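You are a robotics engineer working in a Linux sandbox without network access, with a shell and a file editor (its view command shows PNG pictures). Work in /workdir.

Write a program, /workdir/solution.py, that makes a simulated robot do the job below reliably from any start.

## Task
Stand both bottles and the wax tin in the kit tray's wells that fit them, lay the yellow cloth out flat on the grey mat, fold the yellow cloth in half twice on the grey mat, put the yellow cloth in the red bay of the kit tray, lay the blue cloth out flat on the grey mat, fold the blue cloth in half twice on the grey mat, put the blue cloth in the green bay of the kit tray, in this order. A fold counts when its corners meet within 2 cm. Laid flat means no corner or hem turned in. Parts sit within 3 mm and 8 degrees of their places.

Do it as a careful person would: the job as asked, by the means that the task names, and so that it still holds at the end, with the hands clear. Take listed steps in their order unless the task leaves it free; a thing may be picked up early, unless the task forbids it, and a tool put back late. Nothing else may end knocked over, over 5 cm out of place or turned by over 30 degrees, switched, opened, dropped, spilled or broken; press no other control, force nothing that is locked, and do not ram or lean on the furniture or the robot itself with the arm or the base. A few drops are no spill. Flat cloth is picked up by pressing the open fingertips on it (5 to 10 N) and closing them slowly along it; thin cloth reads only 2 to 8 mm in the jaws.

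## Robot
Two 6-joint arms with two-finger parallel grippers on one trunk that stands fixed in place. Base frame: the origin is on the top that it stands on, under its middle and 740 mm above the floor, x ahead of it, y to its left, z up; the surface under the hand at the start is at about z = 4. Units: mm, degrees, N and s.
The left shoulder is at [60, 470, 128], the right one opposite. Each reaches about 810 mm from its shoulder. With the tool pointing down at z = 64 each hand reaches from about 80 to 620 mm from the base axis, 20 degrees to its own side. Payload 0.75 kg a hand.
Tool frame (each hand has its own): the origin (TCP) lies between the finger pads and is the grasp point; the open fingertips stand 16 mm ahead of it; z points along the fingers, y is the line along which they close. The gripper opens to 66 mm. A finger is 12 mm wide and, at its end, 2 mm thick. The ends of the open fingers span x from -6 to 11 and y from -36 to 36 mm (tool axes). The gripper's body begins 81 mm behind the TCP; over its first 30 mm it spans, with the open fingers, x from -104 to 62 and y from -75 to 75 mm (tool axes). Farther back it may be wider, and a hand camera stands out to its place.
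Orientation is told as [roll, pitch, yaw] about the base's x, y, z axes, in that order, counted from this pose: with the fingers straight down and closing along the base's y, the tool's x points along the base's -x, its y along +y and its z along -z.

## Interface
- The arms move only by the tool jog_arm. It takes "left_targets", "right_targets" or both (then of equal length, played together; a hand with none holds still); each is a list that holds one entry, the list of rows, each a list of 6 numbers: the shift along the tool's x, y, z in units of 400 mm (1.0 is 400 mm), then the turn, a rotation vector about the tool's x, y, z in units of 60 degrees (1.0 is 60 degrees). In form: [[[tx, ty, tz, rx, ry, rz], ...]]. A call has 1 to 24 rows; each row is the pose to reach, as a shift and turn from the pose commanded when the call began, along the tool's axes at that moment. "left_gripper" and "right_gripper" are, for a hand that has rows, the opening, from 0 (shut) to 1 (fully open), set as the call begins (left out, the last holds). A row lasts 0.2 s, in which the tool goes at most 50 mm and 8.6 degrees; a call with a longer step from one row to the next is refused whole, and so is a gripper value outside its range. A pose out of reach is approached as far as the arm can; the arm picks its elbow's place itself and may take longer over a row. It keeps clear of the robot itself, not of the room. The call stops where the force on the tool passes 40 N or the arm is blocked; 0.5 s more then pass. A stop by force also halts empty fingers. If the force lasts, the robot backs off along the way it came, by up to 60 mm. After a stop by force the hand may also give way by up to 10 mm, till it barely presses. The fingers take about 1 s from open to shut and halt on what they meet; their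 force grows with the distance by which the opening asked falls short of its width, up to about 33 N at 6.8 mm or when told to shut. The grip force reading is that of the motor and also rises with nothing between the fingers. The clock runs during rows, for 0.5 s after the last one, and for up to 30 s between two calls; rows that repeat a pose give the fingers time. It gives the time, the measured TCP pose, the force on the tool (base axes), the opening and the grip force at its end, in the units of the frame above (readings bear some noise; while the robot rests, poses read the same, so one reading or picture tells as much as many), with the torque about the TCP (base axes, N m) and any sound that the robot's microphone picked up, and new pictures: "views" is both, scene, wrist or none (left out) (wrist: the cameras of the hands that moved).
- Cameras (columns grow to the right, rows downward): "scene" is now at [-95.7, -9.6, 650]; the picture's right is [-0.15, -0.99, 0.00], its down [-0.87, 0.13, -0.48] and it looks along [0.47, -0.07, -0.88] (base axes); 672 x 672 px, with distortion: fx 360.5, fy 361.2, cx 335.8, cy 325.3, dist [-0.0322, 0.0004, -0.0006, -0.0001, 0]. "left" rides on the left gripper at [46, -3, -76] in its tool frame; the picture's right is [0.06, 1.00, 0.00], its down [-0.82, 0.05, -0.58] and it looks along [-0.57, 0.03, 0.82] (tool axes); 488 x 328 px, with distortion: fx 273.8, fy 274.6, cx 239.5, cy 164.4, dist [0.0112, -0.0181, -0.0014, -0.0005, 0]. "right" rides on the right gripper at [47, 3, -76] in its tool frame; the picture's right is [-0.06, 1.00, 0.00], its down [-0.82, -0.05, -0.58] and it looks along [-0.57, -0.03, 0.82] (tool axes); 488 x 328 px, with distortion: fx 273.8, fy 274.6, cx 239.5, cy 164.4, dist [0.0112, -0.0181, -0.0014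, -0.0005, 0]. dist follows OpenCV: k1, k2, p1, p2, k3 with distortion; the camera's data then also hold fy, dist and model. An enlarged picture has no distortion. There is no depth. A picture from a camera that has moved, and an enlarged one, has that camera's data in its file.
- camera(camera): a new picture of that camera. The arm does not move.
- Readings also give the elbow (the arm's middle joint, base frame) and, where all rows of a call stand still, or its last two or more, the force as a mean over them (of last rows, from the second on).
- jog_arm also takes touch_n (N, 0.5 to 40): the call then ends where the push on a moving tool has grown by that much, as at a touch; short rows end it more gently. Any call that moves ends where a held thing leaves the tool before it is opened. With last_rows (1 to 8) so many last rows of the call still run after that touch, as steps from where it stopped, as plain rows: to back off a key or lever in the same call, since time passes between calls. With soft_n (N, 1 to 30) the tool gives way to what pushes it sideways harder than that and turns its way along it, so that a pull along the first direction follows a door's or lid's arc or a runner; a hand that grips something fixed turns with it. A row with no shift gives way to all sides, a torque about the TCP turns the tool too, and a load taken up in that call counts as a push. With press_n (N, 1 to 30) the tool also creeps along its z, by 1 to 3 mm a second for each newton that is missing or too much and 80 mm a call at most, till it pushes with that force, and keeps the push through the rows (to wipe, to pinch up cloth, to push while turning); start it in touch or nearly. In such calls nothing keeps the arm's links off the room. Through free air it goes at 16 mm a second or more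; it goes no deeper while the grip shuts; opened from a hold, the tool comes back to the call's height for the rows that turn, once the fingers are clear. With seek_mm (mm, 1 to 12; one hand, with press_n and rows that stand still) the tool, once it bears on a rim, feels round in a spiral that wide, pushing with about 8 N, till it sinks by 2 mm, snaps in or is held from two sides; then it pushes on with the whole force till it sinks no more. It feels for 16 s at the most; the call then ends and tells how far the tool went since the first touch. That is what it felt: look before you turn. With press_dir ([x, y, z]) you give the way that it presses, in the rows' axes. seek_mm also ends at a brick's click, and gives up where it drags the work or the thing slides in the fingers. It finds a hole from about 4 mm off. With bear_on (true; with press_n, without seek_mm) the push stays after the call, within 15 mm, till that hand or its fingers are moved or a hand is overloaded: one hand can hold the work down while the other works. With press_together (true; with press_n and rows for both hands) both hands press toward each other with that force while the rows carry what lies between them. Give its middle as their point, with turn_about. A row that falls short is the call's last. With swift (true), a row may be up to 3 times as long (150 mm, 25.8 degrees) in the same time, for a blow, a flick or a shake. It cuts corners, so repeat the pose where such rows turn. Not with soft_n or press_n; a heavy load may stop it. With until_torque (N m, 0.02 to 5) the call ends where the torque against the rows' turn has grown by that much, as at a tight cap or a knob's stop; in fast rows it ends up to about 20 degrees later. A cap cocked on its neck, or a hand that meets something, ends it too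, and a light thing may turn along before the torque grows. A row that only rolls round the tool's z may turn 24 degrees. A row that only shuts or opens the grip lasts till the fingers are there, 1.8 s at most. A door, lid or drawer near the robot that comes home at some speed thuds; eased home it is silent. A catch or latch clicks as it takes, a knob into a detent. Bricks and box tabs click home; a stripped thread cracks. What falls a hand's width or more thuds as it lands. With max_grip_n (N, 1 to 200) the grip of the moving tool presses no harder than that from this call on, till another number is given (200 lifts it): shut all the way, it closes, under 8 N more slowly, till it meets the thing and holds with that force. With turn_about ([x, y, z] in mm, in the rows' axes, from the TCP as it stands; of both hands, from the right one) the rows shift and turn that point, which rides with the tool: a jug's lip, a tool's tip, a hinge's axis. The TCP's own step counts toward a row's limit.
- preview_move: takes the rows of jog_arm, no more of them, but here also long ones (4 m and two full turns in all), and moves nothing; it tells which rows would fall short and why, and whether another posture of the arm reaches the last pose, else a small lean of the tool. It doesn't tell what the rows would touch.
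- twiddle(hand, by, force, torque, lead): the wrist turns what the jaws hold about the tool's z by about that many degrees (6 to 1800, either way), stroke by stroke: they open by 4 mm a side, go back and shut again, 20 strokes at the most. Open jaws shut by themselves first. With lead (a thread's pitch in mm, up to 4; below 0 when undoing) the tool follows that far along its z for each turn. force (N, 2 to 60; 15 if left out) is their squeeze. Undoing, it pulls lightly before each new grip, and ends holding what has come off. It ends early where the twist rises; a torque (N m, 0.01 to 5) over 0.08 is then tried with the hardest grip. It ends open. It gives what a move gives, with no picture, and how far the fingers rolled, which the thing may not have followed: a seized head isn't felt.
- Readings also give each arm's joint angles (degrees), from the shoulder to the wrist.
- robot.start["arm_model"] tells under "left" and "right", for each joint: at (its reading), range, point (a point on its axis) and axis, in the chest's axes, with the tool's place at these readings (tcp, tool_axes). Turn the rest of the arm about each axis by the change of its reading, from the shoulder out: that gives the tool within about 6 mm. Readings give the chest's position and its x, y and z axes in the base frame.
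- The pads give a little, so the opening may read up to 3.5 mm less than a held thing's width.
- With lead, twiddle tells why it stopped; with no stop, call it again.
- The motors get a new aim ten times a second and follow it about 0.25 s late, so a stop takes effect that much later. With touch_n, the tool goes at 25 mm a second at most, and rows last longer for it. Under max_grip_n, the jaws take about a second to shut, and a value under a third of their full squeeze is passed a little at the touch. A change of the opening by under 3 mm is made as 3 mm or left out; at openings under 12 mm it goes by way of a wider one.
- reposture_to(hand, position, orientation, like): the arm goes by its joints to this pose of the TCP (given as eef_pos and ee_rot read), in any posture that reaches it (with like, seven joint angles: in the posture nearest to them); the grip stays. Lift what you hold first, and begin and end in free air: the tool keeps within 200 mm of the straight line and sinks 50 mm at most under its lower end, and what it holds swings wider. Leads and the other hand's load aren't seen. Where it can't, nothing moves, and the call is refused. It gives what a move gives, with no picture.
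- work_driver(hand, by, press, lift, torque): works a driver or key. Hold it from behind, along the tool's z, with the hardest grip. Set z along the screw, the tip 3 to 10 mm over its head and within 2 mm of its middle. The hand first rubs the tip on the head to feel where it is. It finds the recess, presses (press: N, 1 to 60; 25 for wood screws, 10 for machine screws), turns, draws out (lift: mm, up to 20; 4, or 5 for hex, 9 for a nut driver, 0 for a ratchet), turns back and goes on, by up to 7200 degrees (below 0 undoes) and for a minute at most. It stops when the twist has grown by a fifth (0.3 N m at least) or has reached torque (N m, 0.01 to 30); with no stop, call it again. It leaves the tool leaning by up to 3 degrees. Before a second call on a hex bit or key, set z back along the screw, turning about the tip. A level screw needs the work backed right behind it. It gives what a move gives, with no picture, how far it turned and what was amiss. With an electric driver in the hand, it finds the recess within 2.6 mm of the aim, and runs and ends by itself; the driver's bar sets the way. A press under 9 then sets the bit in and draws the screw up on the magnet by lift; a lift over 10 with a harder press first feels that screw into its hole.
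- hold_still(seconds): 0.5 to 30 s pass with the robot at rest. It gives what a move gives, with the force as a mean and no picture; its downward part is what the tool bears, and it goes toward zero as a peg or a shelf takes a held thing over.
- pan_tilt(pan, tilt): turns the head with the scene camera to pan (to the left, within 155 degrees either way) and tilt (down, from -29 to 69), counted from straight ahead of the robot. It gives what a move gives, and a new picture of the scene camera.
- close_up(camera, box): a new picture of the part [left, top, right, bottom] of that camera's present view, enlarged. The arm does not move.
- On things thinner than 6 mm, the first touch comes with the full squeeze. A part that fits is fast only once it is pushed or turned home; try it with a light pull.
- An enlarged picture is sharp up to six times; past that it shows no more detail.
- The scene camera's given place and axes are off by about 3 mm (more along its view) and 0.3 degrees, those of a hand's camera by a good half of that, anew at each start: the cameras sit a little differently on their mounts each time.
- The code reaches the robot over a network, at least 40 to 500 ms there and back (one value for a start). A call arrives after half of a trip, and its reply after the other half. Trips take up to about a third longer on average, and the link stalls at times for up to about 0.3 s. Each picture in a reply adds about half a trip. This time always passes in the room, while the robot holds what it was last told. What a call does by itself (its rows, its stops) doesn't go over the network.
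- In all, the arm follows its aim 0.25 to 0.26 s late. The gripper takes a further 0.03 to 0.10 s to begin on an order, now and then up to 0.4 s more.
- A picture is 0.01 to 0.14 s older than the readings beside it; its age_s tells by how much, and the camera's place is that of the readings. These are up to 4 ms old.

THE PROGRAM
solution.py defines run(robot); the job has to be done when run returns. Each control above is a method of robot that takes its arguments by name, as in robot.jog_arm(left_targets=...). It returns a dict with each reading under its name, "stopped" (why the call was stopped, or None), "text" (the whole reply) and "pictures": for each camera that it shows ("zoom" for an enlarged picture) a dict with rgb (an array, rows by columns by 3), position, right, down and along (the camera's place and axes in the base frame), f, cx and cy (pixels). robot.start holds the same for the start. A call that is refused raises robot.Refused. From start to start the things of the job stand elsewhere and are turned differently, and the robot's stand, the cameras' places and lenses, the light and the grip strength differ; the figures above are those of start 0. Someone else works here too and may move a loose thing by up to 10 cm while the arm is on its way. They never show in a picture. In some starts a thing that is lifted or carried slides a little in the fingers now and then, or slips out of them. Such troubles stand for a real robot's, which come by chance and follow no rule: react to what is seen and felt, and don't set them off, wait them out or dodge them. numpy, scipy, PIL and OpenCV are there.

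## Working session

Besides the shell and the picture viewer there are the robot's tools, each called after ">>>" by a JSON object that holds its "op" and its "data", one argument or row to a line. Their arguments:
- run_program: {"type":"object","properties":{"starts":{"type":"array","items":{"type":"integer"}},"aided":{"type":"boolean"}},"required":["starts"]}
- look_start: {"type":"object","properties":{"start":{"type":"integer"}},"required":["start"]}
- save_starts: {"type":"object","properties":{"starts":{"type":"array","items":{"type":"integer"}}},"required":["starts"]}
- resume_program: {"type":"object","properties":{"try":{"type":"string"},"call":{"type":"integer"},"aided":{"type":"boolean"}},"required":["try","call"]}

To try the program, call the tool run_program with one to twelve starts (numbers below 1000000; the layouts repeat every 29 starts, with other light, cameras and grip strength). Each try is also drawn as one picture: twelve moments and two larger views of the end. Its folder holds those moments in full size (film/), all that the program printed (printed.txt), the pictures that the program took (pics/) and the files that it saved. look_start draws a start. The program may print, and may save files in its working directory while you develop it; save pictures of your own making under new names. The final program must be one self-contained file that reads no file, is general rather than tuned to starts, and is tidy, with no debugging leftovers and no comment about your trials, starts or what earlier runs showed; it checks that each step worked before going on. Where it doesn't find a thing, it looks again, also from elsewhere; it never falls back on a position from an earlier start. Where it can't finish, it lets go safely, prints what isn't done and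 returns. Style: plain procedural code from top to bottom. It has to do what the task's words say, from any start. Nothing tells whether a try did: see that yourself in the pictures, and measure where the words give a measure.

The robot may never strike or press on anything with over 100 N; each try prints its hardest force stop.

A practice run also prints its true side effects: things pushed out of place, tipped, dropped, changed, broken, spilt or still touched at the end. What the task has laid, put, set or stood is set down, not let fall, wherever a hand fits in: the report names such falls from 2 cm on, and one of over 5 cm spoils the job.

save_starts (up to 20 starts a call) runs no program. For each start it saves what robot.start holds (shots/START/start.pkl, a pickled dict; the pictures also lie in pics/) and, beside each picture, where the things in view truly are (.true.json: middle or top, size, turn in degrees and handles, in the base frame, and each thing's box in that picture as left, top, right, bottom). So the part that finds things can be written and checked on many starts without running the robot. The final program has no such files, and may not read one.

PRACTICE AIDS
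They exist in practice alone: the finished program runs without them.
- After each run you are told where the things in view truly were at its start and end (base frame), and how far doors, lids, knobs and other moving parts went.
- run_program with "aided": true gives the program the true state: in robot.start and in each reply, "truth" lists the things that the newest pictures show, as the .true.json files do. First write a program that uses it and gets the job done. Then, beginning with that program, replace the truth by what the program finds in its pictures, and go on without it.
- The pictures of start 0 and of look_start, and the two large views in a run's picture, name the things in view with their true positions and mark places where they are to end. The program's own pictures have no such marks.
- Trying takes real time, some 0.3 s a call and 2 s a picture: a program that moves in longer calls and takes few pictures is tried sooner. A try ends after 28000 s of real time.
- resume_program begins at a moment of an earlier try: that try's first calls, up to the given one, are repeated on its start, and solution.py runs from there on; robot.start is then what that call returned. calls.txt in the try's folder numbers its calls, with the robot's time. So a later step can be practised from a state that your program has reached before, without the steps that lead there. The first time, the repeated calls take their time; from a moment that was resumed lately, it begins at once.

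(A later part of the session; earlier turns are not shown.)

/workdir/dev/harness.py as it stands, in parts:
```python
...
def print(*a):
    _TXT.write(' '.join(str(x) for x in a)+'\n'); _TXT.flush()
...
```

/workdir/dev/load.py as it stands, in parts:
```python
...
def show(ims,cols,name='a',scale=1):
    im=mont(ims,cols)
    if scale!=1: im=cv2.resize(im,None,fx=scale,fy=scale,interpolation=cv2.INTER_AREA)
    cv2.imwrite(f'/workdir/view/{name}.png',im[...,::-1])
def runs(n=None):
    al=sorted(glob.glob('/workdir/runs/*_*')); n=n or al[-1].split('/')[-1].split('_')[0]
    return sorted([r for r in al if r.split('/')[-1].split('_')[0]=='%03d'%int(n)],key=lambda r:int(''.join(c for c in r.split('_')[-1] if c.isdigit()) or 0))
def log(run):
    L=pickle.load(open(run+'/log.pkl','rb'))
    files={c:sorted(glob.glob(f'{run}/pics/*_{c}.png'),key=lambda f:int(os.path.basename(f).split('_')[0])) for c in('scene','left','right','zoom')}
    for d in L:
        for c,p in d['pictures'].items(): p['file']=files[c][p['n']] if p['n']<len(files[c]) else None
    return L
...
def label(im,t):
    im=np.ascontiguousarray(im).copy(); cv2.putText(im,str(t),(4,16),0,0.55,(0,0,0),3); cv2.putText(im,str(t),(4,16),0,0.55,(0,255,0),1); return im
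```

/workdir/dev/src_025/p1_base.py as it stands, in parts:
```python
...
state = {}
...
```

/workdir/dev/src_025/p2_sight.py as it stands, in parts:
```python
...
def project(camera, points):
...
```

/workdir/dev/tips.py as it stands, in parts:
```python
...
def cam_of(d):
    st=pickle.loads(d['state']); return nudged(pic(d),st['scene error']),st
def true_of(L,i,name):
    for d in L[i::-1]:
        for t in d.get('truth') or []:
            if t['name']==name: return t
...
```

>>> {"op": "run_program", "data": {
  "starts": [24,25,26,27,28,29,30,31,32,33,34,35],
  "aided": true
}}

```text
start 24: the program ran to its end; ended at 844 s after 507 calls; force stops 1, the hardest at 40 N; side effects: none; picture: runs/026_start24/film.png
truly, at the start (base frame, mm): white polish bottle middle [291.0, -633.0, 55.0], turned 37.0 degrees; lemon oil bottle middle [462.0, -565.0, 43.0], turned 6.0 degrees; wax tin middle [80.0, -635.0, 17.0], turned -8.0 degrees; yellow cloth middle [211.0, 219.0, 15.0], its own corners [[205.0, 226.0, 1.0], [129.0, 142.0, 1.0], [218.0, 112.0, 1.0], [308.0, 313.0, 5.0]], 43% lying open; grey mat top [345.0, -60.0, 4.0], turned -90.0 degrees; red bay of the kit tray top [266.0, -347.0, 5.0], turned -90.0 degrees; blue cloth middle [441.0, 253.0, 15.0], its own corners [[354.0, 286.0, 1.0], [434.0, 237.0, 1.0], [548.0, 212.0, 1.0], [452.0, 366.0, 1.0]], 32% lying open; green bay of the kit tray top [443.0, -347.0, 5.0], turned -90.0 degrees
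truly, at the end (base frame, mm): white polish bottle middle [291.0, -633.0, 55.0], turned 37.0 degrees; lemon oil bottle middle [462.0, -565.0, 43.0], turned 6.0 degrees; wax tin middle [80.0, -635.0, 17.0], turned -8.0 degrees; yellow cloth middle [269.0, -345.0, 9.0], its own corners [[198.0, -302.0, 7.0], [208.0, -289.0, 14.0], [210.0, -288.0, 7.0], [226.0, -284.0, 12.0]], 27% lying open; grey mat top [345.0, -60.0, 4.0], turned -90.0 degrees; red bay of the kit tray top [266.0, -347.0, 5.0], turned -90.0 degrees; blue cloth middle [341.0, -38.0, 8.0], its own corners [[210.0, -136.0, 5.0], [214.0, 55.0, 11.0], [464.0, 83.0, 5.0], [457.0, -147.0, 21.0]], 87% lying open; green bay of the kit tray top [443.0, -347.0, 5.0], turned -90.0 degrees; kit tray middle [355.0, -380.0, 12.0], turned -90.0 degrees

start 25: the program ran to its end; ended at 1054 s after 590 calls; force stops 0; side effects: none; picture: runs/026_start25/film.png
truly, at the start (base frame, mm): white polish bottle middle [336.0, -599.0, 55.0], turned 169.0 degrees; lemon oil bottle middle [230.0, -556.0, 43.0], turned -76.0 degrees; wax tin middle [470.0, -550.0, 17.0], turned 12.0 degrees; yellow cloth middle [239.0, 252.0, 18.0], its own corners [[236.0, 267.0, 1.0], [193.0, 158.0, 2.0], [275.0, 144.0, 8.0], [316.0, 356.0, 5.0]], 39% lying open; grey mat top [395.0, -10.0, 4.0], turned -90.0 degrees; red bay of the kit tray top [316.0, -297.0, 5.0], turned -90.0 degrees; blue cloth middle [535.0, 312.0, 16.0], its own corners [[455.0, 356.0, 5.0], [517.0, 299.0, 1.0], [627.0, 237.0, 1.0], [532.0, 298.0, 42.0]], 27% lying open; green bay of the kit tray top [493.0, -297.0, 5.0], turned -90.0 degrees; kit tray middle [405.0, -330.0, 12.0], turned -90.0 degrees
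truly, at the end (base frame, mm): white polish bottle middle [336.0, -599.0, 55.0], turned 169.0 degrees; lemon oil bottle middle [230.0, -556.0, 43.0], turned -76.0 degrees; wax tin middle [470.0, -550.0, 17.0], turned 12.0 degrees; yellow cloth middle [319.0, -301.0, 10.0], its own corners [[245.0, -264.0, 6.0], [272.0, -230.0, 12.0], [272.0, -229.0, 8.0], [266.0, -237.0, 10.0]], 27% lying open; grey mat top [395.0, -10.0, 4.0], turned -90.0 degrees; red bay of the kit tray top [316.0, -297.0, 5.0], turned -90.0 degrees; blue cloth middle [373.0, -33.0, 8.0], its own corners [[504.0, 13.0, 12.0], [257.0, 27.0, 7.0], [249.0, 30.0, 5.0], [500.0, 14.0, 5.0]], 47% lying open; kit tray middle [405.0, -330.0, 12.0], turned -90.0 degrees

start 26: the program ran to its end; ended at 1013 s after 541 calls; force stops 0; side effects: none; picture: runs/026_start26/film.png
truly, at the start (base frame, mm): white polish bottle middle [251.0, -604.0, 55.0], turned -172.0 degrees; lemon oil bottle middle [423.0, -511.0, 43.0], turned 176.0 degrees; wax tin middle [237.0, -514.0, 17.0], turned -80.0 degrees; yellow cloth middle [246.0, 266.0, 15.0], its own corners [[222.0, 265.0, 1.0], [205.0, 177.0, 1.0], [290.0, 170.0, 26.0], [304.0, 363.0, 1.0]], 41% lying open; grey mat top [395.0, -10.0, 4.0], turned -90.0 degrees; red bay of the kit tray top [316.0, -297.0, 5.0], turned -90.0 degrees; blue cloth middle [545.0, 269.0, 15.0], its own corners [[463.0, 317.0, 1.0], [522.0, 273.0, 1.0], [653.0, 218.0, 1.0], [618.0, 349.0, 1.0]], 31% lying open; green bay of the kit tray top [493.0, -297.0, 5.0], turned -90.0 degrees; kit tray middle [405.0, -330.0, 12.0], turned -90.0 degrees
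truly, at the end (base frame, mm): white polish bottle middle [251.0, -604.0, 55.0], turned -172.0 degrees; lemon oil bottle middle [423.0, -511.0, 43.0], turned 176.0 degrees; wax tin middle [237.0, -514.0, 17.0], turned -80.0 degrees; yellow cloth middle [323.0, -304.0, 10.0], its own corners [[271.0, -238.0, 11.0], [271.0, -234.0, 6.0], [259.0, -258.0, 20.0], [311.0, -233.0, 14.0]], 27% lying open; grey mat top [395.0, -10.0, 4.0], turned -90.0 degrees; red bay of the kit tray top [316.0, -297.0, 5.0], turned -90.0 degrees; blue cloth middle [545.0, 269.0, 15.0], its own corners [[463.0, 317.0, 1.0], [522.0, 273.0, 1.0], [653.0, 218.0, 1.0], [618.0, 349.0, 1.0]], 31% lying open; green bay of the kit tray top [493.0, -297.0, 5.0], turned -90.0 degrees; kit tray middle [405.0, -330.0, 12.0], turned -90.0 degrees

start 27: the program ran to its end; ended at 1004 s after 627 calls; force stops 4, the hardest at 40 N; side effects: none; picture: runs/026_start27/film.png
truly, at the start (base frame, mm): white polish bottle middle [187.0, -591.0, 55.0], turned 139.0 degrees; lemon oil bottle middle [583.0, -598.0, 43.0], turned -89.0 degrees; wax tin middle [306.0, -616.0, 17.0], turned 102.0 degrees; yellow cloth middle [285.0, 241.0, 15.0], its own corners [[263.0, 266.0, 1.0], [200.0, 182.0, 2.0], [288.0, 107.0, 1.0], [380.0, 260.0, 1.0]], 44% lying open; grey mat top [395.0, -60.0, 4.0], turned -90.0 degrees; red bay of the kit tray top [316.0, -347.0, 5.0], turned -90.0 degrees; blue cloth middle [527.0, 274.0, 17.0], its own corners [[434.0, 285.0, 1.0], [512.0, 258.0, 1.0], [622.0, 245.0, 1.0], [565.0, 379.0, 1.0]], 29% lying open; green bay of the kit tray top [493.0, -347.0, 5.0], turned -90.0 degrees; kit tray middle [405.0, -380.0, 12.0], turned -90.0 degrees
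truly, at the end (base frame, mm): white polish bottle middle [187.0, -591.0, 55.0], turned 139.0 degrees; lemon oil bottle middle [583.0, -598.0, 43.0], turned -89.0 degrees; wax tin middle [306.0, -616.0, 17.0], turned 102.0 degrees; yellow cloth middle [320.0, -337.0, 11.0], its own corners [[261.0, -282.0, 9.0], [260.0, -321.0, 10.0], [288.0, -249.0, 34.0], [278.0, -274.0, 21.0]], 28% lying open; grey mat top [395.0, -60.0, 4.0], turned -90.0 degrees; red bay of the kit tray top [316.0, -347.0, 5.0], turned -90.0 degrees; blue cloth middle [527.0, 274.0, 17.0], its own corners [[434.0, 285.0, 1.0], [512.0, 258.0, 1.0], [622.0, 245.0, 1.0], [565.0, 379.0, 1.0]], 29% lying open; green bay of the kit tray top [493.0, -347.0, 5.0], turned -90.0 degrees; kit tray middle [405.0, -380.0, 12.0], turned -90.0 degrees

start 28: the program ran to its end; ended at 1213 s after 719 calls; force stops 0; side effects: none; picture: runs/026_start28/film.png
truly, at the start (base frame, mm): white polish bottle middle [399.0, -593.0, 55.0], turned -121.0 degrees; lemon oil bottle middle [642.0, -429.0, 43.0], turned -95.0 degrees; wax tin middle [546.0, -571.0, 17.0], turned -24.0 degrees; yellow cloth middle [313.0, 317.0, 15.0], its own corners [[288.0, 341.0, 1.0], [257.0, 246.0, 23.0], [313.0, 242.0, 3.0], [404.0, 380.0, 1.0]], 40% lying open; grey mat top [395.0, -10.0, 4.0], turned -90.0 degrees; red bay of the kit tray top [316.0, -297.0, 5.0], turned -90.0 degrees; blue cloth middle [543.0, 263.0, 15.0], its own corners [[450.0, 244.0, 1.0], [525.0, 243.0, 1.0], [660.0, 285.0, 1.0], [550.0, 374.0, 1.0]], 32% lying open; green bay of the kit tray top [493.0, -297.0, 5.0], turned -90.0 degrees
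truly, at the end (base frame, mm): white polish bottle middle [399.0, -593.0, 55.0], turned -121.0 degrees; lemon oil bottle middle [642.0, -429.0, 43.0], turned -95.0 degrees; wax tin middle [546.0, -571.0, 17.0], turned -24.0 degrees; yellow cloth middle [321.0, -308.0, 11.0], its own corners [[269.0, -237.0, 10.0], [269.0, -236.0, 11.0], [264.0, -250.0, 10.0], [256.0, -276.0, 6.0]], 26% lying open; grey mat top [395.0, -10.0, 4.0], turned -90.0 degrees; red bay of the kit tray top [316.0, -299.0, 5.0], turned -90.0 degrees; blue cloth middle [499.0, -296.0, 12.0], its own corners [[462.0, -207.0, 24.0], [453.0, -229.0, 22.0], [433.0, -242.0, 6.0], [465.0, -261.0, 15.0]], 28% lying open; green bay of the kit tray top [493.0, -299.0, 5.0], turned -90.0 degrees; kit tray middle [404.0, -332.0, 12.0], turned -90.0 degrees

start 29: the program ran to its end; ended at 1115 s after 664 calls; force stops 0; side effects: none; picture: runs/026_start29/film.png
truly, at the start (base frame, mm): white polish bottle middle [347.0, -538.0, 55.0], turned 105.0 degrees; lemon oil bottle middle [552.0, -510.0, 43.0], turned 119.0 degrees; wax tin middle [234.0, -532.0, 17.0], turned -158.0 degrees; yellow cloth middle [217.0, 231.0, 16.0], its own corners [[189.0, 256.0, 2.0], [171.0, 189.0, 36.0], [260.0, 122.0, 7.0], [281.0, 345.0, 5.0]], 40% lying open; grey mat top [345.0, -10.0, 4.0], turned -90.0 degrees; red bay of the kit tray top [266.0, -297.0, 5.0], turned -90.0 degrees; blue cloth middle [496.0, 291.0, 15.0], its own corners [[423.0, 325.0, 1.0], [485.0, 271.0, 1.0], [597.0, 254.0, 1.0], [527.0, 288.0, 33.0]], 23% lying open; green bay of the kit tray top [443.0, -297.0, 5.0], turned -90.0 degrees; kit tray middle [355.0, -330.0, 12.0], turned -90.0 degrees
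truly, at the end (base frame, mm): white polish bottle middle [347.0, -538.0, 55.0], turned 105.0 degrees; lemon oil bottle middle [552.0, -510.0, 43.0], turned 119.0 degrees; wax tin middle [234.0, -532.0, 17.0], turned -158.0 degrees; yellow cloth middle [267.0, -302.0, 9.0], its own corners [[210.0, -243.0, 6.0], [223.0, -235.0, 21.0], [213.0, -237.0, 22.0], [211.0, -266.0, 23.0]], 27% lying open; red bay of the kit tray top [266.0, -297.0, 5.0], turned -90.0 degrees; blue cloth middle [349.0, -33.0, 6.0], its own corners [[474.0, 19.0, 16.0], [228.0, 28.0, 5.0], [223.0, 24.0, 5.0], [479.0, 16.0, 11.0]], 51% lying open; green bay of the kit tray top [443.0, -297.0, 5.0], turned -90.0 degrees; kit tray middle [355.0, -330.0, 12.0], turned -90.0 degrees

start 30: the program ran to its end; ended at 1347 s after 850 calls; force stops 0; side effects: none; picture: runs/026_start30/film.png
truly, at the start (base frame, mm): white polish bottle middle [180.0, -535.0, 55.0], turned 179.0 degrees; lemon oil bottle middle [386.0, -569.0, 43.0], turned -100.0 degrees; wax tin middle [266.0, -517.0, 17.0], turned 173.0 degrees; yellow cloth middle [287.0, 342.0, 17.0], its own corners [[278.0, 355.0, 1.0], [223.0, 269.0, 18.0], [318.0, 224.0, 1.0], [360.0, 449.0, 5.0]], 41% lying open; grey mat top [395.0, -10.0, 4.0], turned -90.0 degrees; red bay of the kit tray top [317.0, -297.0, 5.0], turned -90.0 degrees; blue cloth middle [554.0, 245.0, 14.0], its own corners [[470.0, 299.0, 1.0], [526.0, 255.0, 1.0], [649.0, 195.0, 1.0], [645.0, 319.0, 1.0]], 30% lying open; green bay of the kit tray top [494.0, -297.0, 5.0], turned -90.0 degrees; kit tray middle [405.0, -330.0, 12.0], turned -90.0 degrees
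truly, at the end (base frame, mm): white polish bottle middle [180.0, -535.0, 55.0], turned 179.0 degrees; lemon oil bottle middle [386.0, -569.0, 43.0], turned -100.0 degrees; wax tin middle [266.0, -517.0, 17.0], turned 173.0 degrees; yellow cloth middle [320.0, -288.0, 8.0], its own corners [[268.0, -215.0, 9.0], [275.0, -217.0, 13.0], [246.0, -257.0, 6.0], [261.0, -227.0, 6.0]], 29% lying open; grey mat top [395.0, -10.0, 4.0], turned -90.0 degrees; red bay of the kit tray top [316.0, -297.0, 5.0], turned -90.0 degrees; blue cloth middle [350.0, -101.0, 12.0], its own corners [[449.0, -93.0, 15.0], [406.0, -204.0, 26.0], [384.0, 3.0, 5.0], [385.0, 2.0, 5.0]], 39% lying open; green bay of the kit tray top [493.0, -297.0, 5.0], turned -90.0 degrees; kit tray middle [405.0, -330.0, 12.0], turned -90.0 degrees

start 31: the program ran to its end; ended at 1329 s after 756 calls; force stops 0; side effects: none; picture: runs/026_start31/film.png
truly, at the start (base frame, mm): white polish bottle middle [421.0, -581.0, 55.0], turned -85.0 degrees; lemon oil bottle middle [308.0, -534.0, 43.0], turned -30.0 degrees; wax tin middle [533.0, -538.0, 17.0], turned -53.0 degrees; yellow cloth middle [279.0, 255.0, 16.0], its own corners [[252.0, 277.0, 1.0], [199.0, 187.0, 2.0], [284.0, 133.0, 27.0], [386.0, 299.0, 4.0]], 40% lying open; grey mat top [395.0, -10.0, 4.0], turned -90.0 degrees; red bay of the kit tray top [316.0, -297.0, 5.0], turned -90.0 degrees; blue cloth middle [582.0, 227.0, 14.0], its own corners [[503.0, 284.0, 1.0], [554.0, 233.0, 1.0], [691.0, 173.0, 1.0], [640.0, 319.0, 1.0]], 32% lying open; green bay of the kit tray top [493.0, -297.0, 5.0], turned -90.0 degrees; kit tray middle [405.0, -330.0, 12.0], turned -90.0 degrees
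truly, at the end (base frame, mm): white polish bottle middle [421.0, -581.0, 55.0], turned -85.0 degrees; lemon oil bottle middle [308.0, -534.0, 43.0], turned -30.0 degrees; wax tin middle [533.0, -538.0, 17.0], turned -53.0 degrees; yellow cloth middle [321.0, -297.0, 10.0], its own corners [[288.0, -219.0, 18.0], [257.0, -278.0, 16.0], [264.0, -226.0, 6.0], [284.0, -228.0, 16.0]], 28% lying open; grey mat top [395.0, -10.0, 4.0], turned -90.0 degrees; red bay of the kit tray top [316.0, -297.0, 5.0], turned -90.0 degrees; blue cloth middle [498.0, -294.0, 10.0], its own corners [[446.0, -234.0, 21.0], [454.0, -238.0, 20.0], [419.0, -265.0, 6.0], [450.0, -237.0, 12.0]], 29% lying open; green bay of the kit tray top [493.0, -297.0, 5.0], turned -90.0 degrees; kit tray middle [405.0, -331.0, 12.0], turned -90.0 degrees

start 32: the program ran to its end; ended at 1377 s after 864 calls; force stops 0; side effects: none; picture: runs/026_start32/film.png
truly, at the start (base frame, mm): white polish bottle middle [267.0, -634.0, 55.0], turned 23.0 degrees; lemon oil bottle middle [460.0, -589.0, 43.0], turned 18.0 degrees; wax tin middle [583.0, -597.0, 17.0], turned -161.0 degrees; yellow cloth middle [246.0, 256.0, 15.0], its own corners [[248.0, 259.0, 1.0], [169.0, 234.0, 30.0], [237.0, 137.0, 1.0], [350.0, 284.0, 2.0]], 39% lying open; grey mat top [395.0, -60.0, 4.0], turned -90.0 degrees; red bay of the kit tray top [316.0, -347.0, 5.0], turned -90.0 degrees; blue cloth middle [548.0, 212.0, 15.0], its own corners [[459.0, 218.0, 1.0], [532.0, 197.0, 1.0], [639.0, 176.0, 1.0], [615.0, 298.0, 1.0]], 29% lying open; green bay of the kit tray top [493.0, -347.0, 5.0], turned -90.0 degrees
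truly, at the end (base frame, mm): white polish bottle middle [267.0, -634.0, 55.0], turned 23.0 degrees; lemon oil bottle middle [460.0, -589.0, 43.0], turned 18.0 degrees; wax tin middle [583.0, -597.0, 17.0], turned -161.0 degrees; yellow cloth middle [324.0, -325.0, 12.0], its own corners [[258.0, -284.0, 7.0], [304.0, -302.0, 7.0], [271.0, -245.0, 34.0], [273.0, -262.0, 6.0]], 27% lying open; grey mat top [395.0, -60.0, 4.0], turned -90.0 degrees; red bay of the kit tray top [316.0, -347.0, 5.0], turned -90.0 degrees; blue cloth middle [548.0, 212.0, 15.0], its own corners [[459.0, 218.0, 1.0], [532.0, 197.0, 1.0], [639.0, 176.0, 1.0], [615.0, 298.0, 1.0]], 29% lying open; green bay of the kit tray top [493.0, -347.0, 5.0], turned -90.0 degrees; kit tray middle [405.0, -380.0, 12.0], turned -90.0 degrees

start 33: the program ran to its end; ended at 1136 s after 699 calls; force stops 0; side effects: none; picture: runs/026_start33/film.png
truly, at the start (base frame, mm): white polish bottle middle [380.0, -519.0, 55.0], turned 83.0 degrees; lemon oil bottle middle [202.0, -551.0, 43.0], turned 93.0 degrees; wax tin middle [645.0, -528.0, 17.0], turned -30.0 degrees; yellow cloth middle [286.0, 326.0, 14.0], its own corners [[269.0, 340.0, 1.0], [185.0, 272.0, 2.0], [279.0, 204.0, 1.0], [377.0, 380.0, 1.0]], 43% lying open; grey mat top [395.0, -10.0, 4.0], turned -90.0 degrees; red bay of the kit tray top [317.0, -297.0, 5.0], turned -90.0 degrees; blue cloth middle [549.0, 260.0, 17.0], its own corners [[480.0, 307.0, 1.0], [532.0, 247.0, 1.0], [610.0, 166.0, 1.0], [550.0, 234.0, 42.0]], 25% lying open; green bay of the kit tray top [494.0, -297.0, 5.0], turned -90.0 degrees
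truly, at the end (base frame, mm): white polish bottle middle [380.0, -519.0, 55.0], turned 83.0 degrees; lemon oil bottle middle [202.0, -551.0, 43.0], turned 93.0 degrees; wax tin middle [645.0, -528.0, 17.0], turned -30.0 degrees; yellow cloth middle [321.0, -302.0, 10.0], its own corners [[258.0, -246.0, 11.0], [273.0, -260.0, 24.0], [271.0, -236.0, 6.0], [295.0, -226.0, 14.0]], 27% lying open; grey mat top [395.0, -10.0, 4.0], turned -90.0 degrees; red bay of the kit tray top [317.0, -296.0, 5.0], turned -90.0 degrees; blue cloth middle [501.0, -291.0, 10.0], its own corners [[440.0, -242.0, 9.0], [438.0, -273.0, 12.0], [442.0, -223.0, 6.0], [456.0, -230.0, 16.0]], 26% lying open; green bay of the kit tray top [494.0, -296.0, 5.0], turned -90.0 degrees; kit tray middle [405.0, -330.0, 12.0], turned -90.0 degrees

start 34: the program ran to its end; ended at 1101 s after 592 calls; force stops 0; side effects: none; picture: runs/026_start34/film.png
truly, at the start (base frame, mm): white polish bottle middle [129.0, -585.0, 55.0], turned -157.0 degrees; lemon oil bottle middle [321.0, -529.0, 43.0], turned -172.0 degrees; wax tin middle [471.0, -537.0, 17.0], turned 169.0 degrees; yellow cloth middle [137.0, 248.0, 16.0], its own corners [[136.0, 261.0, 1.0], [64.0, 190.0, 21.0], [114.0, 141.0, 6.0], [254.0, 308.0, 2.0]], 40% lying open; grey mat top [295.0, -10.0, 4.0], turned -90.0 degrees; red bay of the kit tray top [216.0, -297.0, 5.0], turned -90.0 degrees; blue cloth middle [465.0, 251.0, 14.0], its own corners [[390.0, 305.0, 1.0], [450.0, 246.0, 1.0], [547.0, 201.0, 1.0], [549.0, 335.0, 1.0]], 31% lying open; green bay of the kit tray top [393.0, -297.0, 5.0], turned -90.0 degrees; kit tray middle [305.0, -330.0, 12.0], turned -90.0 degrees
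truly, at the end (base frame, mm): white polish bottle middle [129.0, -585.0, 55.0], turned -157.0 degrees; lemon oil bottle middle [321.0, -529.0, 43.0], turned -172.0 degrees; wax tin middle [471.0, -537.0, 17.0], turned 169.0 degrees; yellow cloth middle [225.0, -294.0, 10.0], its own corners [[162.0, -258.0, 23.0], [191.0, -225.0, 6.0], [171.0, -221.0, 6.0], [186.0, -226.0, 25.0]], 27% lying open; grey mat top [295.0, -10.0, 4.0], turned -90.0 degrees; red bay of the kit tray top [216.0, -297.0, 5.0], turned -90.0 degrees; blue cloth middle [322.0, -38.0, 7.0], its own corners [[438.0, 46.0, 5.0], [452.0, 7.0, 5.0], [199.0, 14.0, 5.0], [190.0, 12.0, 12.0]], 53% lying open; green bay of the kit tray top [393.0, -297.0, 5.0], turned -90.0 degrees; kit tray middle [305.0, -330.0, 12.0], turned -90.0 degrees

start 35: the program ran to its end; ended at 972 s after 498 calls; force stops 0; side effects: none; picture: runs/026_start35/film.png
truly, at the start (base frame, mm): white polish bottle middle [371.0, -511.0, 55.0], turned -114.0 degrees; lemon oil bottle middle [472.0, -568.0, 43.0], turned 166.0 degrees; wax tin middle [204.0, -515.0, 17.0], turned -61.0 degrees; yellow cloth middle [264.0, 292.0, 15.0], its own corners [[224.0, 283.0, 1.0], [223.0, 194.0, 2.0], [325.0, 186.0, 8.0], [317.0, 374.0, 1.0]], 42% lying open; grey mat top [395.0, -10.0, 4.0], turned -90.0 degrees; red bay of the kit tray top [316.0, -297.0, 5.0], turned -90.0 degrees; blue cloth middle [568.0, 302.0, 15.0], its own corners [[482.0, 286.0, 1.0], [562.0, 287.0, 1.0], [677.0, 333.0, 1.0], [564.0, 417.0, 1.0]], 32% lying open; green bay of the kit tray top [493.0, -297.0, 5.0], turned -90.0 degrees; kit tray middle [405.0, -330.0, 12.0], turned -90.0 degrees
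truly, at the end (base frame, mm): white polish bottle middle [371.0, -511.0, 55.0], turned -114.0 degrees; lemon oil bottle middle [472.0, -568.0, 43.0], turned 166.0 degrees; wax tin middle [204.0, -515.0, 17.0], turned -61.0 degrees; yellow cloth middle [314.0, -315.0, 15.0], its own corners [[252.0, -260.0, 15.0], [287.0, -231.0, 6.0], [296.0, -257.0, 6.0], [272.0, -279.0, 8.0]], 23% lying open; grey mat top [395.0, -10.0, 4.0], turned -90.0 degrees; red bay of the kit tray top [316.0, -297.0, 5.0], turned -90.0 degrees; blue cloth middle [568.0, 302.0, 15.0], its own corners [[482.0, 286.0, 1.0], [562.0, 287.0, 1.0], [677.0, 333.0, 1.0], [564.0, 417.0, 1.0]], 32% lying open; green bay of the kit tray top [493.0, -297.0, 5.0], turned -90.0 degrees; kit tray middle [405.0, -330.0, 12.0], turned -90.0 degrees
```

```bash
cd /workdir; cat > dev/seq.sh <<'E'
#!/bin/bash
for r in $(ls -d /workdir/runs/$1_* | sort -V); do echo -n "== ${r##*_}"; awk '/SEEN/{printf "%s ", $4} /SPAN/{printf "L%s%s ", $2, ($4<0?"-":"+")} /STROKE/{printf "i"} /slide>rise/{printf "sl "} /draw_out>trail>set_down>rise/{printf "D "} /shake_out>trail>set_down>rise/{printf "SH "} /FOLD1/{printf "F1 "} /FOLD2/{printf "F2 "} /STOW$/{printf "ST "} /OWN (one|two|bay)/{printf "%s%s ", $(NF-1), $NF} /SETBACK/{printf "SB(%s %s %s) ",$2,$3,$4} /GIVEUP/{printf "GU "} /CASE/{printf "\n  [%s] ", substr($3,1,1)}' $r/log.txt; echo; done
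E
chmod +x dev/seq.sh; dev/seq.sh 026
```

```text
== start24
  [y] 0.42 L171- 0.93 ii1.00 F1 0.51 [7,5] F2 0.27 [24,25] ST [33,34] 
  [b] 0.29 0.58 L183+ 0.96 ii0.99 i0.98 F1 0.51 [10,21] F2 0.26 [31,31] ST [48,48] 
  [b] 0.29 0.39 L217+ 0.67 L188+ 0.99 iii1.01 F1 SB(stopped in row) 
== start25
  [y] 0.39 L211- 1.00 ii0.99 F1 0.51 [7,10] F2 0.26 [11,11] ST [44,44] 
  [b] 0.28 0.36 L221+ 0.72 L188+ 0.93 L210+ 0.98 iiii1.01 i1.01 F1 SB(stopped in row) 
  [b] 0.87 L214+ 0.97 iii1.00 i0.99 L209+ 0.99 iiii1.00 F1 0.11 [9,4] F2 SB(the cloth was) 
== start26
  [y] 0.41 0.52 L200+ 0.75 L172+ 0.94 iii1.01 sl 0.98 i1.00 L198+ 1.00 iiii1.02 sl 1.00 i1.01 L205- 1.02 ii1.02 i1.02 L201+ 0.97 L197- 1.01 iii1.02 F1 0.54 [4,33] F2 0.29 [49,50] ST [58,58] 
== start27
  [y] 0.45 L190- 0.97 sl 0.97 ii0.99 i0.99 F1 0.50 [7,12] F2 0.33 [139,139] SB(bad fold ) 
  [y] 0.33 0.38 L169+ 0.40 L205- 0.35 0.34 0.48 L211+ 0.98 ii0.96 i0.97 F1 0.49 [16,17] F2 0.29 [75,75] SB(bad fold ) 
  [y] 0.29 0.60 L207+ 0.98 iii1.00 i1.00 F1 0.51 [17,6] F2 0.27 [52,53] ST [77,81] 
== start28
  [y] 0.41 0.58 L180- 0.98 ii1.01 i0.99 F1 0.51 [13,11] F2 0.27 [44,45] ST [42,42] 
  [b] 0.32 0.61 L209+ 0.84 L214+ 1.01 ii1.01 F1 0.52 [8,10] F2 0.36 [186,188] SB(bad fold ) 
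  [b] 0.36 0.40 L174- 0.49 L204+ 0.47 L212- 0.53 L145- 0.36 L154- 0.44 L171- 0.76 L200- 0.96 iii0.99 ii1.00 F1 0.50 [6,19] F2 0.28 [45,45] ST [54,55] 
== start29
  [y] 0.39 L161- 0.91 L197- 1.01 sl 1.01 ii1.02 i1.00 F1 0.51 [33,2] F2 0.30 [92,92] SB(bad fold ) 
  [y] 0.31 0.41 L161- 0.63 L168- 0.95 L223+ 0.98 iii1.00 i1.00 F1 0.50 [5,24] F2 0.26 [30,30] ST [33,33] 
  [b] 0.24 0.59 L163- 0.91 L200- 1.00 iii1.01 i0.99 L206+ 0.98 ii1.00 F1 GU 
== start30
  [y] 0.40 0.44 L189+ 1.00 iii1.01 F1 0.52 [7,3] F2 0.27 [24,24] ST [49,50] 
  [b] 0.28 0.69 L225+ 0.84 L221+ 1.00 ii0.99 F1 0.51 [1,11] F2 0.32 [118,119] SB(bad fold ) 
  [b] 0.33 0.33 L183- 0.67 L167- 0.96 sl 0.95 iii0.99 i0.99 L204- 1.00 ii1.00 i0.99 L200+ 0.97 iii0.99 ii0.99 L204+ 0.98 iii1.01 i1.01 F1 0.50 [11,3] F2 0.39 [208,209] SB(bad fold ) 
== start31
  [y] 0.39 L141- 0.94 iii0.99 F1 0.51 [7,8] F2 0.35 [144,144] SB(bad fold ) 
  [y] 0.35 0.33 L183- 0.84 L194- 1.00 iii1.01 i1.00 F1 0.53 [25,28] F2 0.29 [50,50] ST [67,67] 
  [b] 0.33 0.42 L198- 0.72 L210- 1.00 ii0.99 i0.99 L208- 1.00 iii1.01 i1.01 L218+ 1.00 iii1.00 i1.00 F1 0.51 [4,27] F2 0.29 [47,50] ST [44,46] 
== start32
  [y] 0.38 0.66 L207+ 0.99 ii1.00 F1 0.50 [14,8] F2 0.33 [136,136] SB(bad fold ) 
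  [y] 0.33 0.42 L167- 0.82 L208- 0.99 iii1.00 i1.00 L210+ 0.99 iiii1.01 i1.01 F1 0.51 [13,4] F2 0.34 [154,154] SB(bad fold ) 
  [y] 0.34 0.36 L189- 0.68 L193- 0.96 iii1.00 ii0.98 L226+ 0.97 iii0.97 i0.96 L218- 0.99 iii1.00 F1 0.51 [10,17] F2 0.27 [54,54] ST [66,71] 
== start33
  [y] 0.45 0.65 L209+ 1.01 iii0.96 L207+ 1.00 iii1.02 i0.99 F1 0.54 [14,42] SB(bad fold ) 
  [y] 0.54 0.50 L199+ 1.01 sl 1.00 iii1.01 i1.01 F1 0.51 [13,7] F2 0.26 [39,41] ST [42,42] 
  [b] 0.25 0.46 L206- 0.96 sl 0.95 ii0.97 sl 0.97 sl 0.96 sl 0.96 sl 0.96 sl 0.96 i0.97 sl 0.97 F1 0.49 [16,4] F2 0.25 [25,25] ST [50,51] 
== start34
  [y] 0.39 L160- 0.89 L199- 0.99 iii1.01 F1 0.54 [21,40] F2 SB(out of reach) 
  [y] 0.27 0.45 L200- 0.46 L171- 0.55 L187+ 0.97 iiii0.96 i0.96 F1 0.50 [16,5] F2 0.27 [42,46] ST [44,47] 
  [b] 0.27 0.67 L206+ 0.87 L222+ 1.01 iii0.99 F1 0.54 [9,41] SB(bad fold ) 
== start35
  [y] 0.42 0.45 L208+ 0.98 iiii1.00 F1 0.53 [9,35] F2 0.41 [236,236] SB(bad fold ) 
  [y] 0.41 0.53 L188- 0.98 iii1.00 i0.98 L201- 1.00 iii1.02 i1.02 F1 0.49 [6,12] F2 0.25 [60,61] ST [50,50] 
```

```bash
cd /workdir; cat > dev/f2.py <<'E'
import sys,re,glob,ast
import numpy as np
def arr(l,k=0): return np.array(ast.literal_eval(re.findall(r'\[\[.*?\]\]',l)[k]))
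for n in sys.argv[1:]:
  for r in sorted(glob.glob(f'/workdir/runs/{n}_*')):
    out=''
    for l in open(r+'/log.txt'):
        l=l.strip()
        if l.startswith('CASE'):
            if 'two' in out: print(r[-2:],out)
            out=' '.join(x[0]+x.split('=')[1] for x in l.split()[4:])
        if l.startswith('OWN one'): c=arr(l); out+=f' |1 n{(c[0]-c[1])[:2].tolist()} f{(c[3]-c[2])[:2].tolist()}'
        if l.startswith('TENT'): tent=l.split('S ')[1].split(' [')[0]
        if l.startswith('GRIP'): g=re.findall(r'\[[0-9, ]*\]',l)[-2:]; out+=f' |S{tent} L{g[0]} R{g[1]}'
        if l.startswith('OWN two'): c=arr(l); out+=f' |two {(c[:,:2]-c[1,:2])[[0,2,3]].tolist()} {l.split()[-2][1:-1]}'
        if l.startswith('OWN turned'): out+=f' |T{l.split()[-2][1:-1]}'
        if l.startswith('OWN bay'): out+=f' B{l.split()[-2][1:-1]}'
    if 'two' in out: print(r[-2:],out)
E
python3 dev/f2.py 026 | sed 's/, /,/g'
```

```text
24 d70 h7 s24 b40 |1 n[6,-3] f[5,0] |S22 off -0.6 L[98,114,114,104] R[139,154,153,149] |two [[-21,-11],[-1,2],[-13,9]] 24 |T32 B33
24 d40 h12 s24 b40 |1 n[-8,6] f[-21,1] |S23 off -0.9 L[104,115,115,88] R[151,152,150,132] |two [[-25,15],[1,-1],[-25,6]] 31 |T42 B48
25 d70 h12 s24 b40 |1 n[6,3] f[10,-3] |S21 off -0.1 L[112,115,113,116] R[149,152,153,154] |two [[-9,4],[0,1],[-8,8]] 11 |T21 B44
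26 d70 h7 s24 b40 |1 n[-3,3] f[-7,32] |S21 off 0.6 L[97,104,110,97] R[143,147,142,152] |two [[-4,3],[21,-33],[-4,9]] 49 |T55 B58
27 d70 h12 s34 b40 |1 n[7,0] f[4,-11] |S30 off -0.8 L[98,112,112,102] R[144,155,152,146] |two [[-31,128],[7,4],[-34,135]] 139
27 d40 h7 s34 b40 |1 n[-1,16] f[-11,-13] |S31 off 1.5 L[71,83,105,77] R[136,135,157,129] |two [[-12,11],[51,-30],[-12,-14]] 75
27 d70 h12 s24 b40 |1 n[-10,14] f[-6,-2] |S21 off 2.0 L[93,97,120,97] R[147,137,159,140] |two [[-11,15],[33,-7],[-17,9]] 52 |T74 B77
28 d70 h7 s34 b30 |1 n[10,8] f[11,0] |S31 off -1.7 L[81,110,114,100] R[144,158,154,146] |two [[-41,6],[3,0],[-12,-1]] 44 |T35 B42
28 d40 h12 s34 b30 |1 n[8,0] f[6,-8] |S30 off -2.6 L[91,112,116,103] R[146,161,151,144] |two [[-67,146],[-3,-29],[-71,136]] 186
28 d70 h7 s24 b30 |1 n[4,5] f[-8,-17] |S22 off -1.5 L[92,107,118,92] R[148,154,160,136] |two [[-22,9],[21,-5],[-10,-11]] 45 |T44 B54
29 d70 h12 s34 b30 |1 n[-31,12] f[-1,-2] |S30 off -0.3 L[117,97,108,107] R[152,140,150,148] |two [[12,67],[16,57],[-9,92]] 92
29 d40 h7 s34 b30 |1 n[3,4] f[-3,-24] |S33 off -0.1 L[89,101,100,83] R[143,147,150,132] |two [[-10,11],[-5,13],[-29,9]] 30 |T33 B33
30 d40 h7 s24 b30 |1 n[6,4] f[2,2] |S19 off -2.1 L[100,118,114,102] R[147,159,145,142] |two [[-17,3],[1,-5],[-21,5]] 24 |T43 B49
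30 d70 h12 s24 b30 |1 n[1,0] f[-8,-7] |S19 off 0.5 L[112,117,110,84] R[149,153,155,143] |two [[-37,41],[-6,-37],[-70,62]] 118
30 d40 h7 s34 b30 |1 n[0,11] f[1,-3] |S31 off 0.9 L[94,92,109,101] R[149,143,153,147] |two [[-22,207],[43,111],[-21,206]] 208
31 d40 h12 s24 b30 |1 n[6,-4] f[8,1] |S21 off -1.2 L[109,118,112,115] R[144,155,151,153] |two [[-51,91],[8,-23],[-43,112]] 144
31 d70 h7 s24 b30 |1 n[-23,10] f[-20,20] |S23 off 1.0 L[100,95,117,86] R[150,132,152,147] |two [[-1,16],[10,-1],[-31,27]] 50 |T63 B67
31 d40 h12 s34 b30 |1 n[-2,-4] f[-3,27] |S31 off -0.1 L[94,103,98,88] R[141,151,142,150] |two [[-12,-8],[-6,-6],[-35,31]] 47 |T42 B44
32 d40 h7 s24 b40 |1 n[13,5] f[8,0] |S19 off 1.5 L[106,121,116,117] R[146,154,155,154] |two [[-16,120],[16,-6],[-15,126]] 136
32 d70 h12 s24 b40 |1 n[13,1] f[-4,1] |S20 off 0.7 L[94,112,118,111] R[139,153,152,147] |two [[-65,127],[-6,-15],[-47,109]] 154
32 d40 h7 s34 b40 |1 n[4,9] f[3,-17] |S29 off 1.6 L[84,97,110,105] R[139,144,161,142] |two [[-11,12],[29,17],[34,-18]] 54 |T43 B66
33 d70 h7 s34 b40 |1 n[-6,11] f[-7,-2] |S30 off -0.9 L[93,106,102,80] R[152,151,156,140] |two [[-29,19],[-14,23],[-35,17]] 39 |T49 B42
33 d40 h12 s24 b40 |1 n[-10,13] f[2,-3] |S21 off -0.4 L[101,101,114,101] R[144,137,151,143] |two [[0,18],[12,20],[0,25]] 25 |T39 B50
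34 d70 h12 s34 b40 |1 n[7,-14] f[-2,-5] |S30 off -2.5 L[98,111,113,90] R[130,153,150,130] |two [[-3,-25],[-5,-6],[-33,5]] 42 |T55 B44
35 d40 h12 s34 b40 |1 n[-9,-3] f[-12,33] |S31 off 0.1 L[102,110,114,92] R[146,153,145,150] |two [[-49,189],[8,54],[-85,220]] 236
35 d70 h7 s34 b40 |1 n[-1,6] f[-6,-10] |S31 off 0.3 L[97,110,102,89] R[149,156,156,136] |two [[-25,-22],[-25,38],[-37,19]] 60 |T55 B50
```

```bash
cd /workdir; cat dev/st.py; cat > dev/seq2.py <<'E'
import sys; sys.path.insert(0,'/workdir/dev')
from tips import *
# seq2.py run size start:nth ... : flat, one, grip, two, turned, bay for the nth fold 2 of a start
n,S=sys.argv[1],int(sys.argv[2]); ims=[]
for a in sys.argv[3:]:
    s,nth=a.split(':'); r=[r for r in runs(n) if r.split('start')[-1]==s][0]; L=log(r)
    Z=[i for i,d in enumerate(L) if 'zoom' in d['pictures'] and 'locate_tray' not in d['stack']]
    g=[k for k,i in enumerate(Z) if 'tent_state' in L[i]['stack'] and 'stow' not in L[i]['stack']][int(nth)]
    before=[i for i in Z[:g] if 'see_cloth' in L[i]['stack']][-2:]
    for i in before+Z[g:g+4]:
        cam,st=cam_of(L[i]); state.update(st); t=true_of(L,i,st['colour']+' cloth')
        im=cv2.resize(cam['rgb'],(S,S),interpolation=cv2.INTER_AREA)
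        c=(np.array(t['own_corners'])+st['shift'])[pickle.loads(L[Z[g]]['state'])['order']]
        for k,p in enumerate(c): cv2.circle(im,tuple((project(cam,p[None])[0]*S/cam['rgb'].shape[0]).astype(int)),3,[(255,0,0),(0,160,0),(0,0,0),(255,0,255)][k],-1)
        ims.append(label(im,f'{a} #{i}'))
show(ims,6)
E
python3 dev/seq2.py 026 240 24:0 25:0 27:0 30:0 32:0 >/dev/null
```

```text
import sys; sys.path.insert(0,'/workdir/dev')
from tips import *
# st.py run fname size picks start:nth ... : one row for each time under fname: zooms and left wrist pictures, then the next zoom
n,name,S=sys.argv[1],sys.argv[2],int(sys.argv[3]); picks=eval(sys.argv[4]); ims=[]
for a in sys.argv[5:]:
    s,nth=(a.split(':')+['0'])[:2]
    r=[r for r in runs(n) if r.split('start')[-1]==s][0]; L=log(r); rows=[]; on=False
    for i,d in enumerate(L):
        inside=name in d['stack']
        if inside and not on: rows.append([]); on=True
        if on:
            for h in ('zoom','left','right'):
                if h in d['pictures']:
                    if h=='zoom':
                        cam,st=cam_of(d); state.update(st)
                        try: im=draw(cam,None,true_of(L,i,st.get('colour','yellow')+' cloth'),st.get('shift',np.zeros(3)),5.5)
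                        except Exception: im=cam['rgb']
                        if not inside: on=False
                    else: im=pic(d,h)['rgb'][:,80:408]
                    rows[-1].append(label(cv2.resize(im,(S,S),interpolation=cv2.INTER_AREA),f'{s} #{i} {h[0]}'))
    row=rows[int(nth)]; print(a,len(row)); ims+=[row[k] if k<len(row) else row[-1]*0 for k in picks]
show(ims,len(picks))
```

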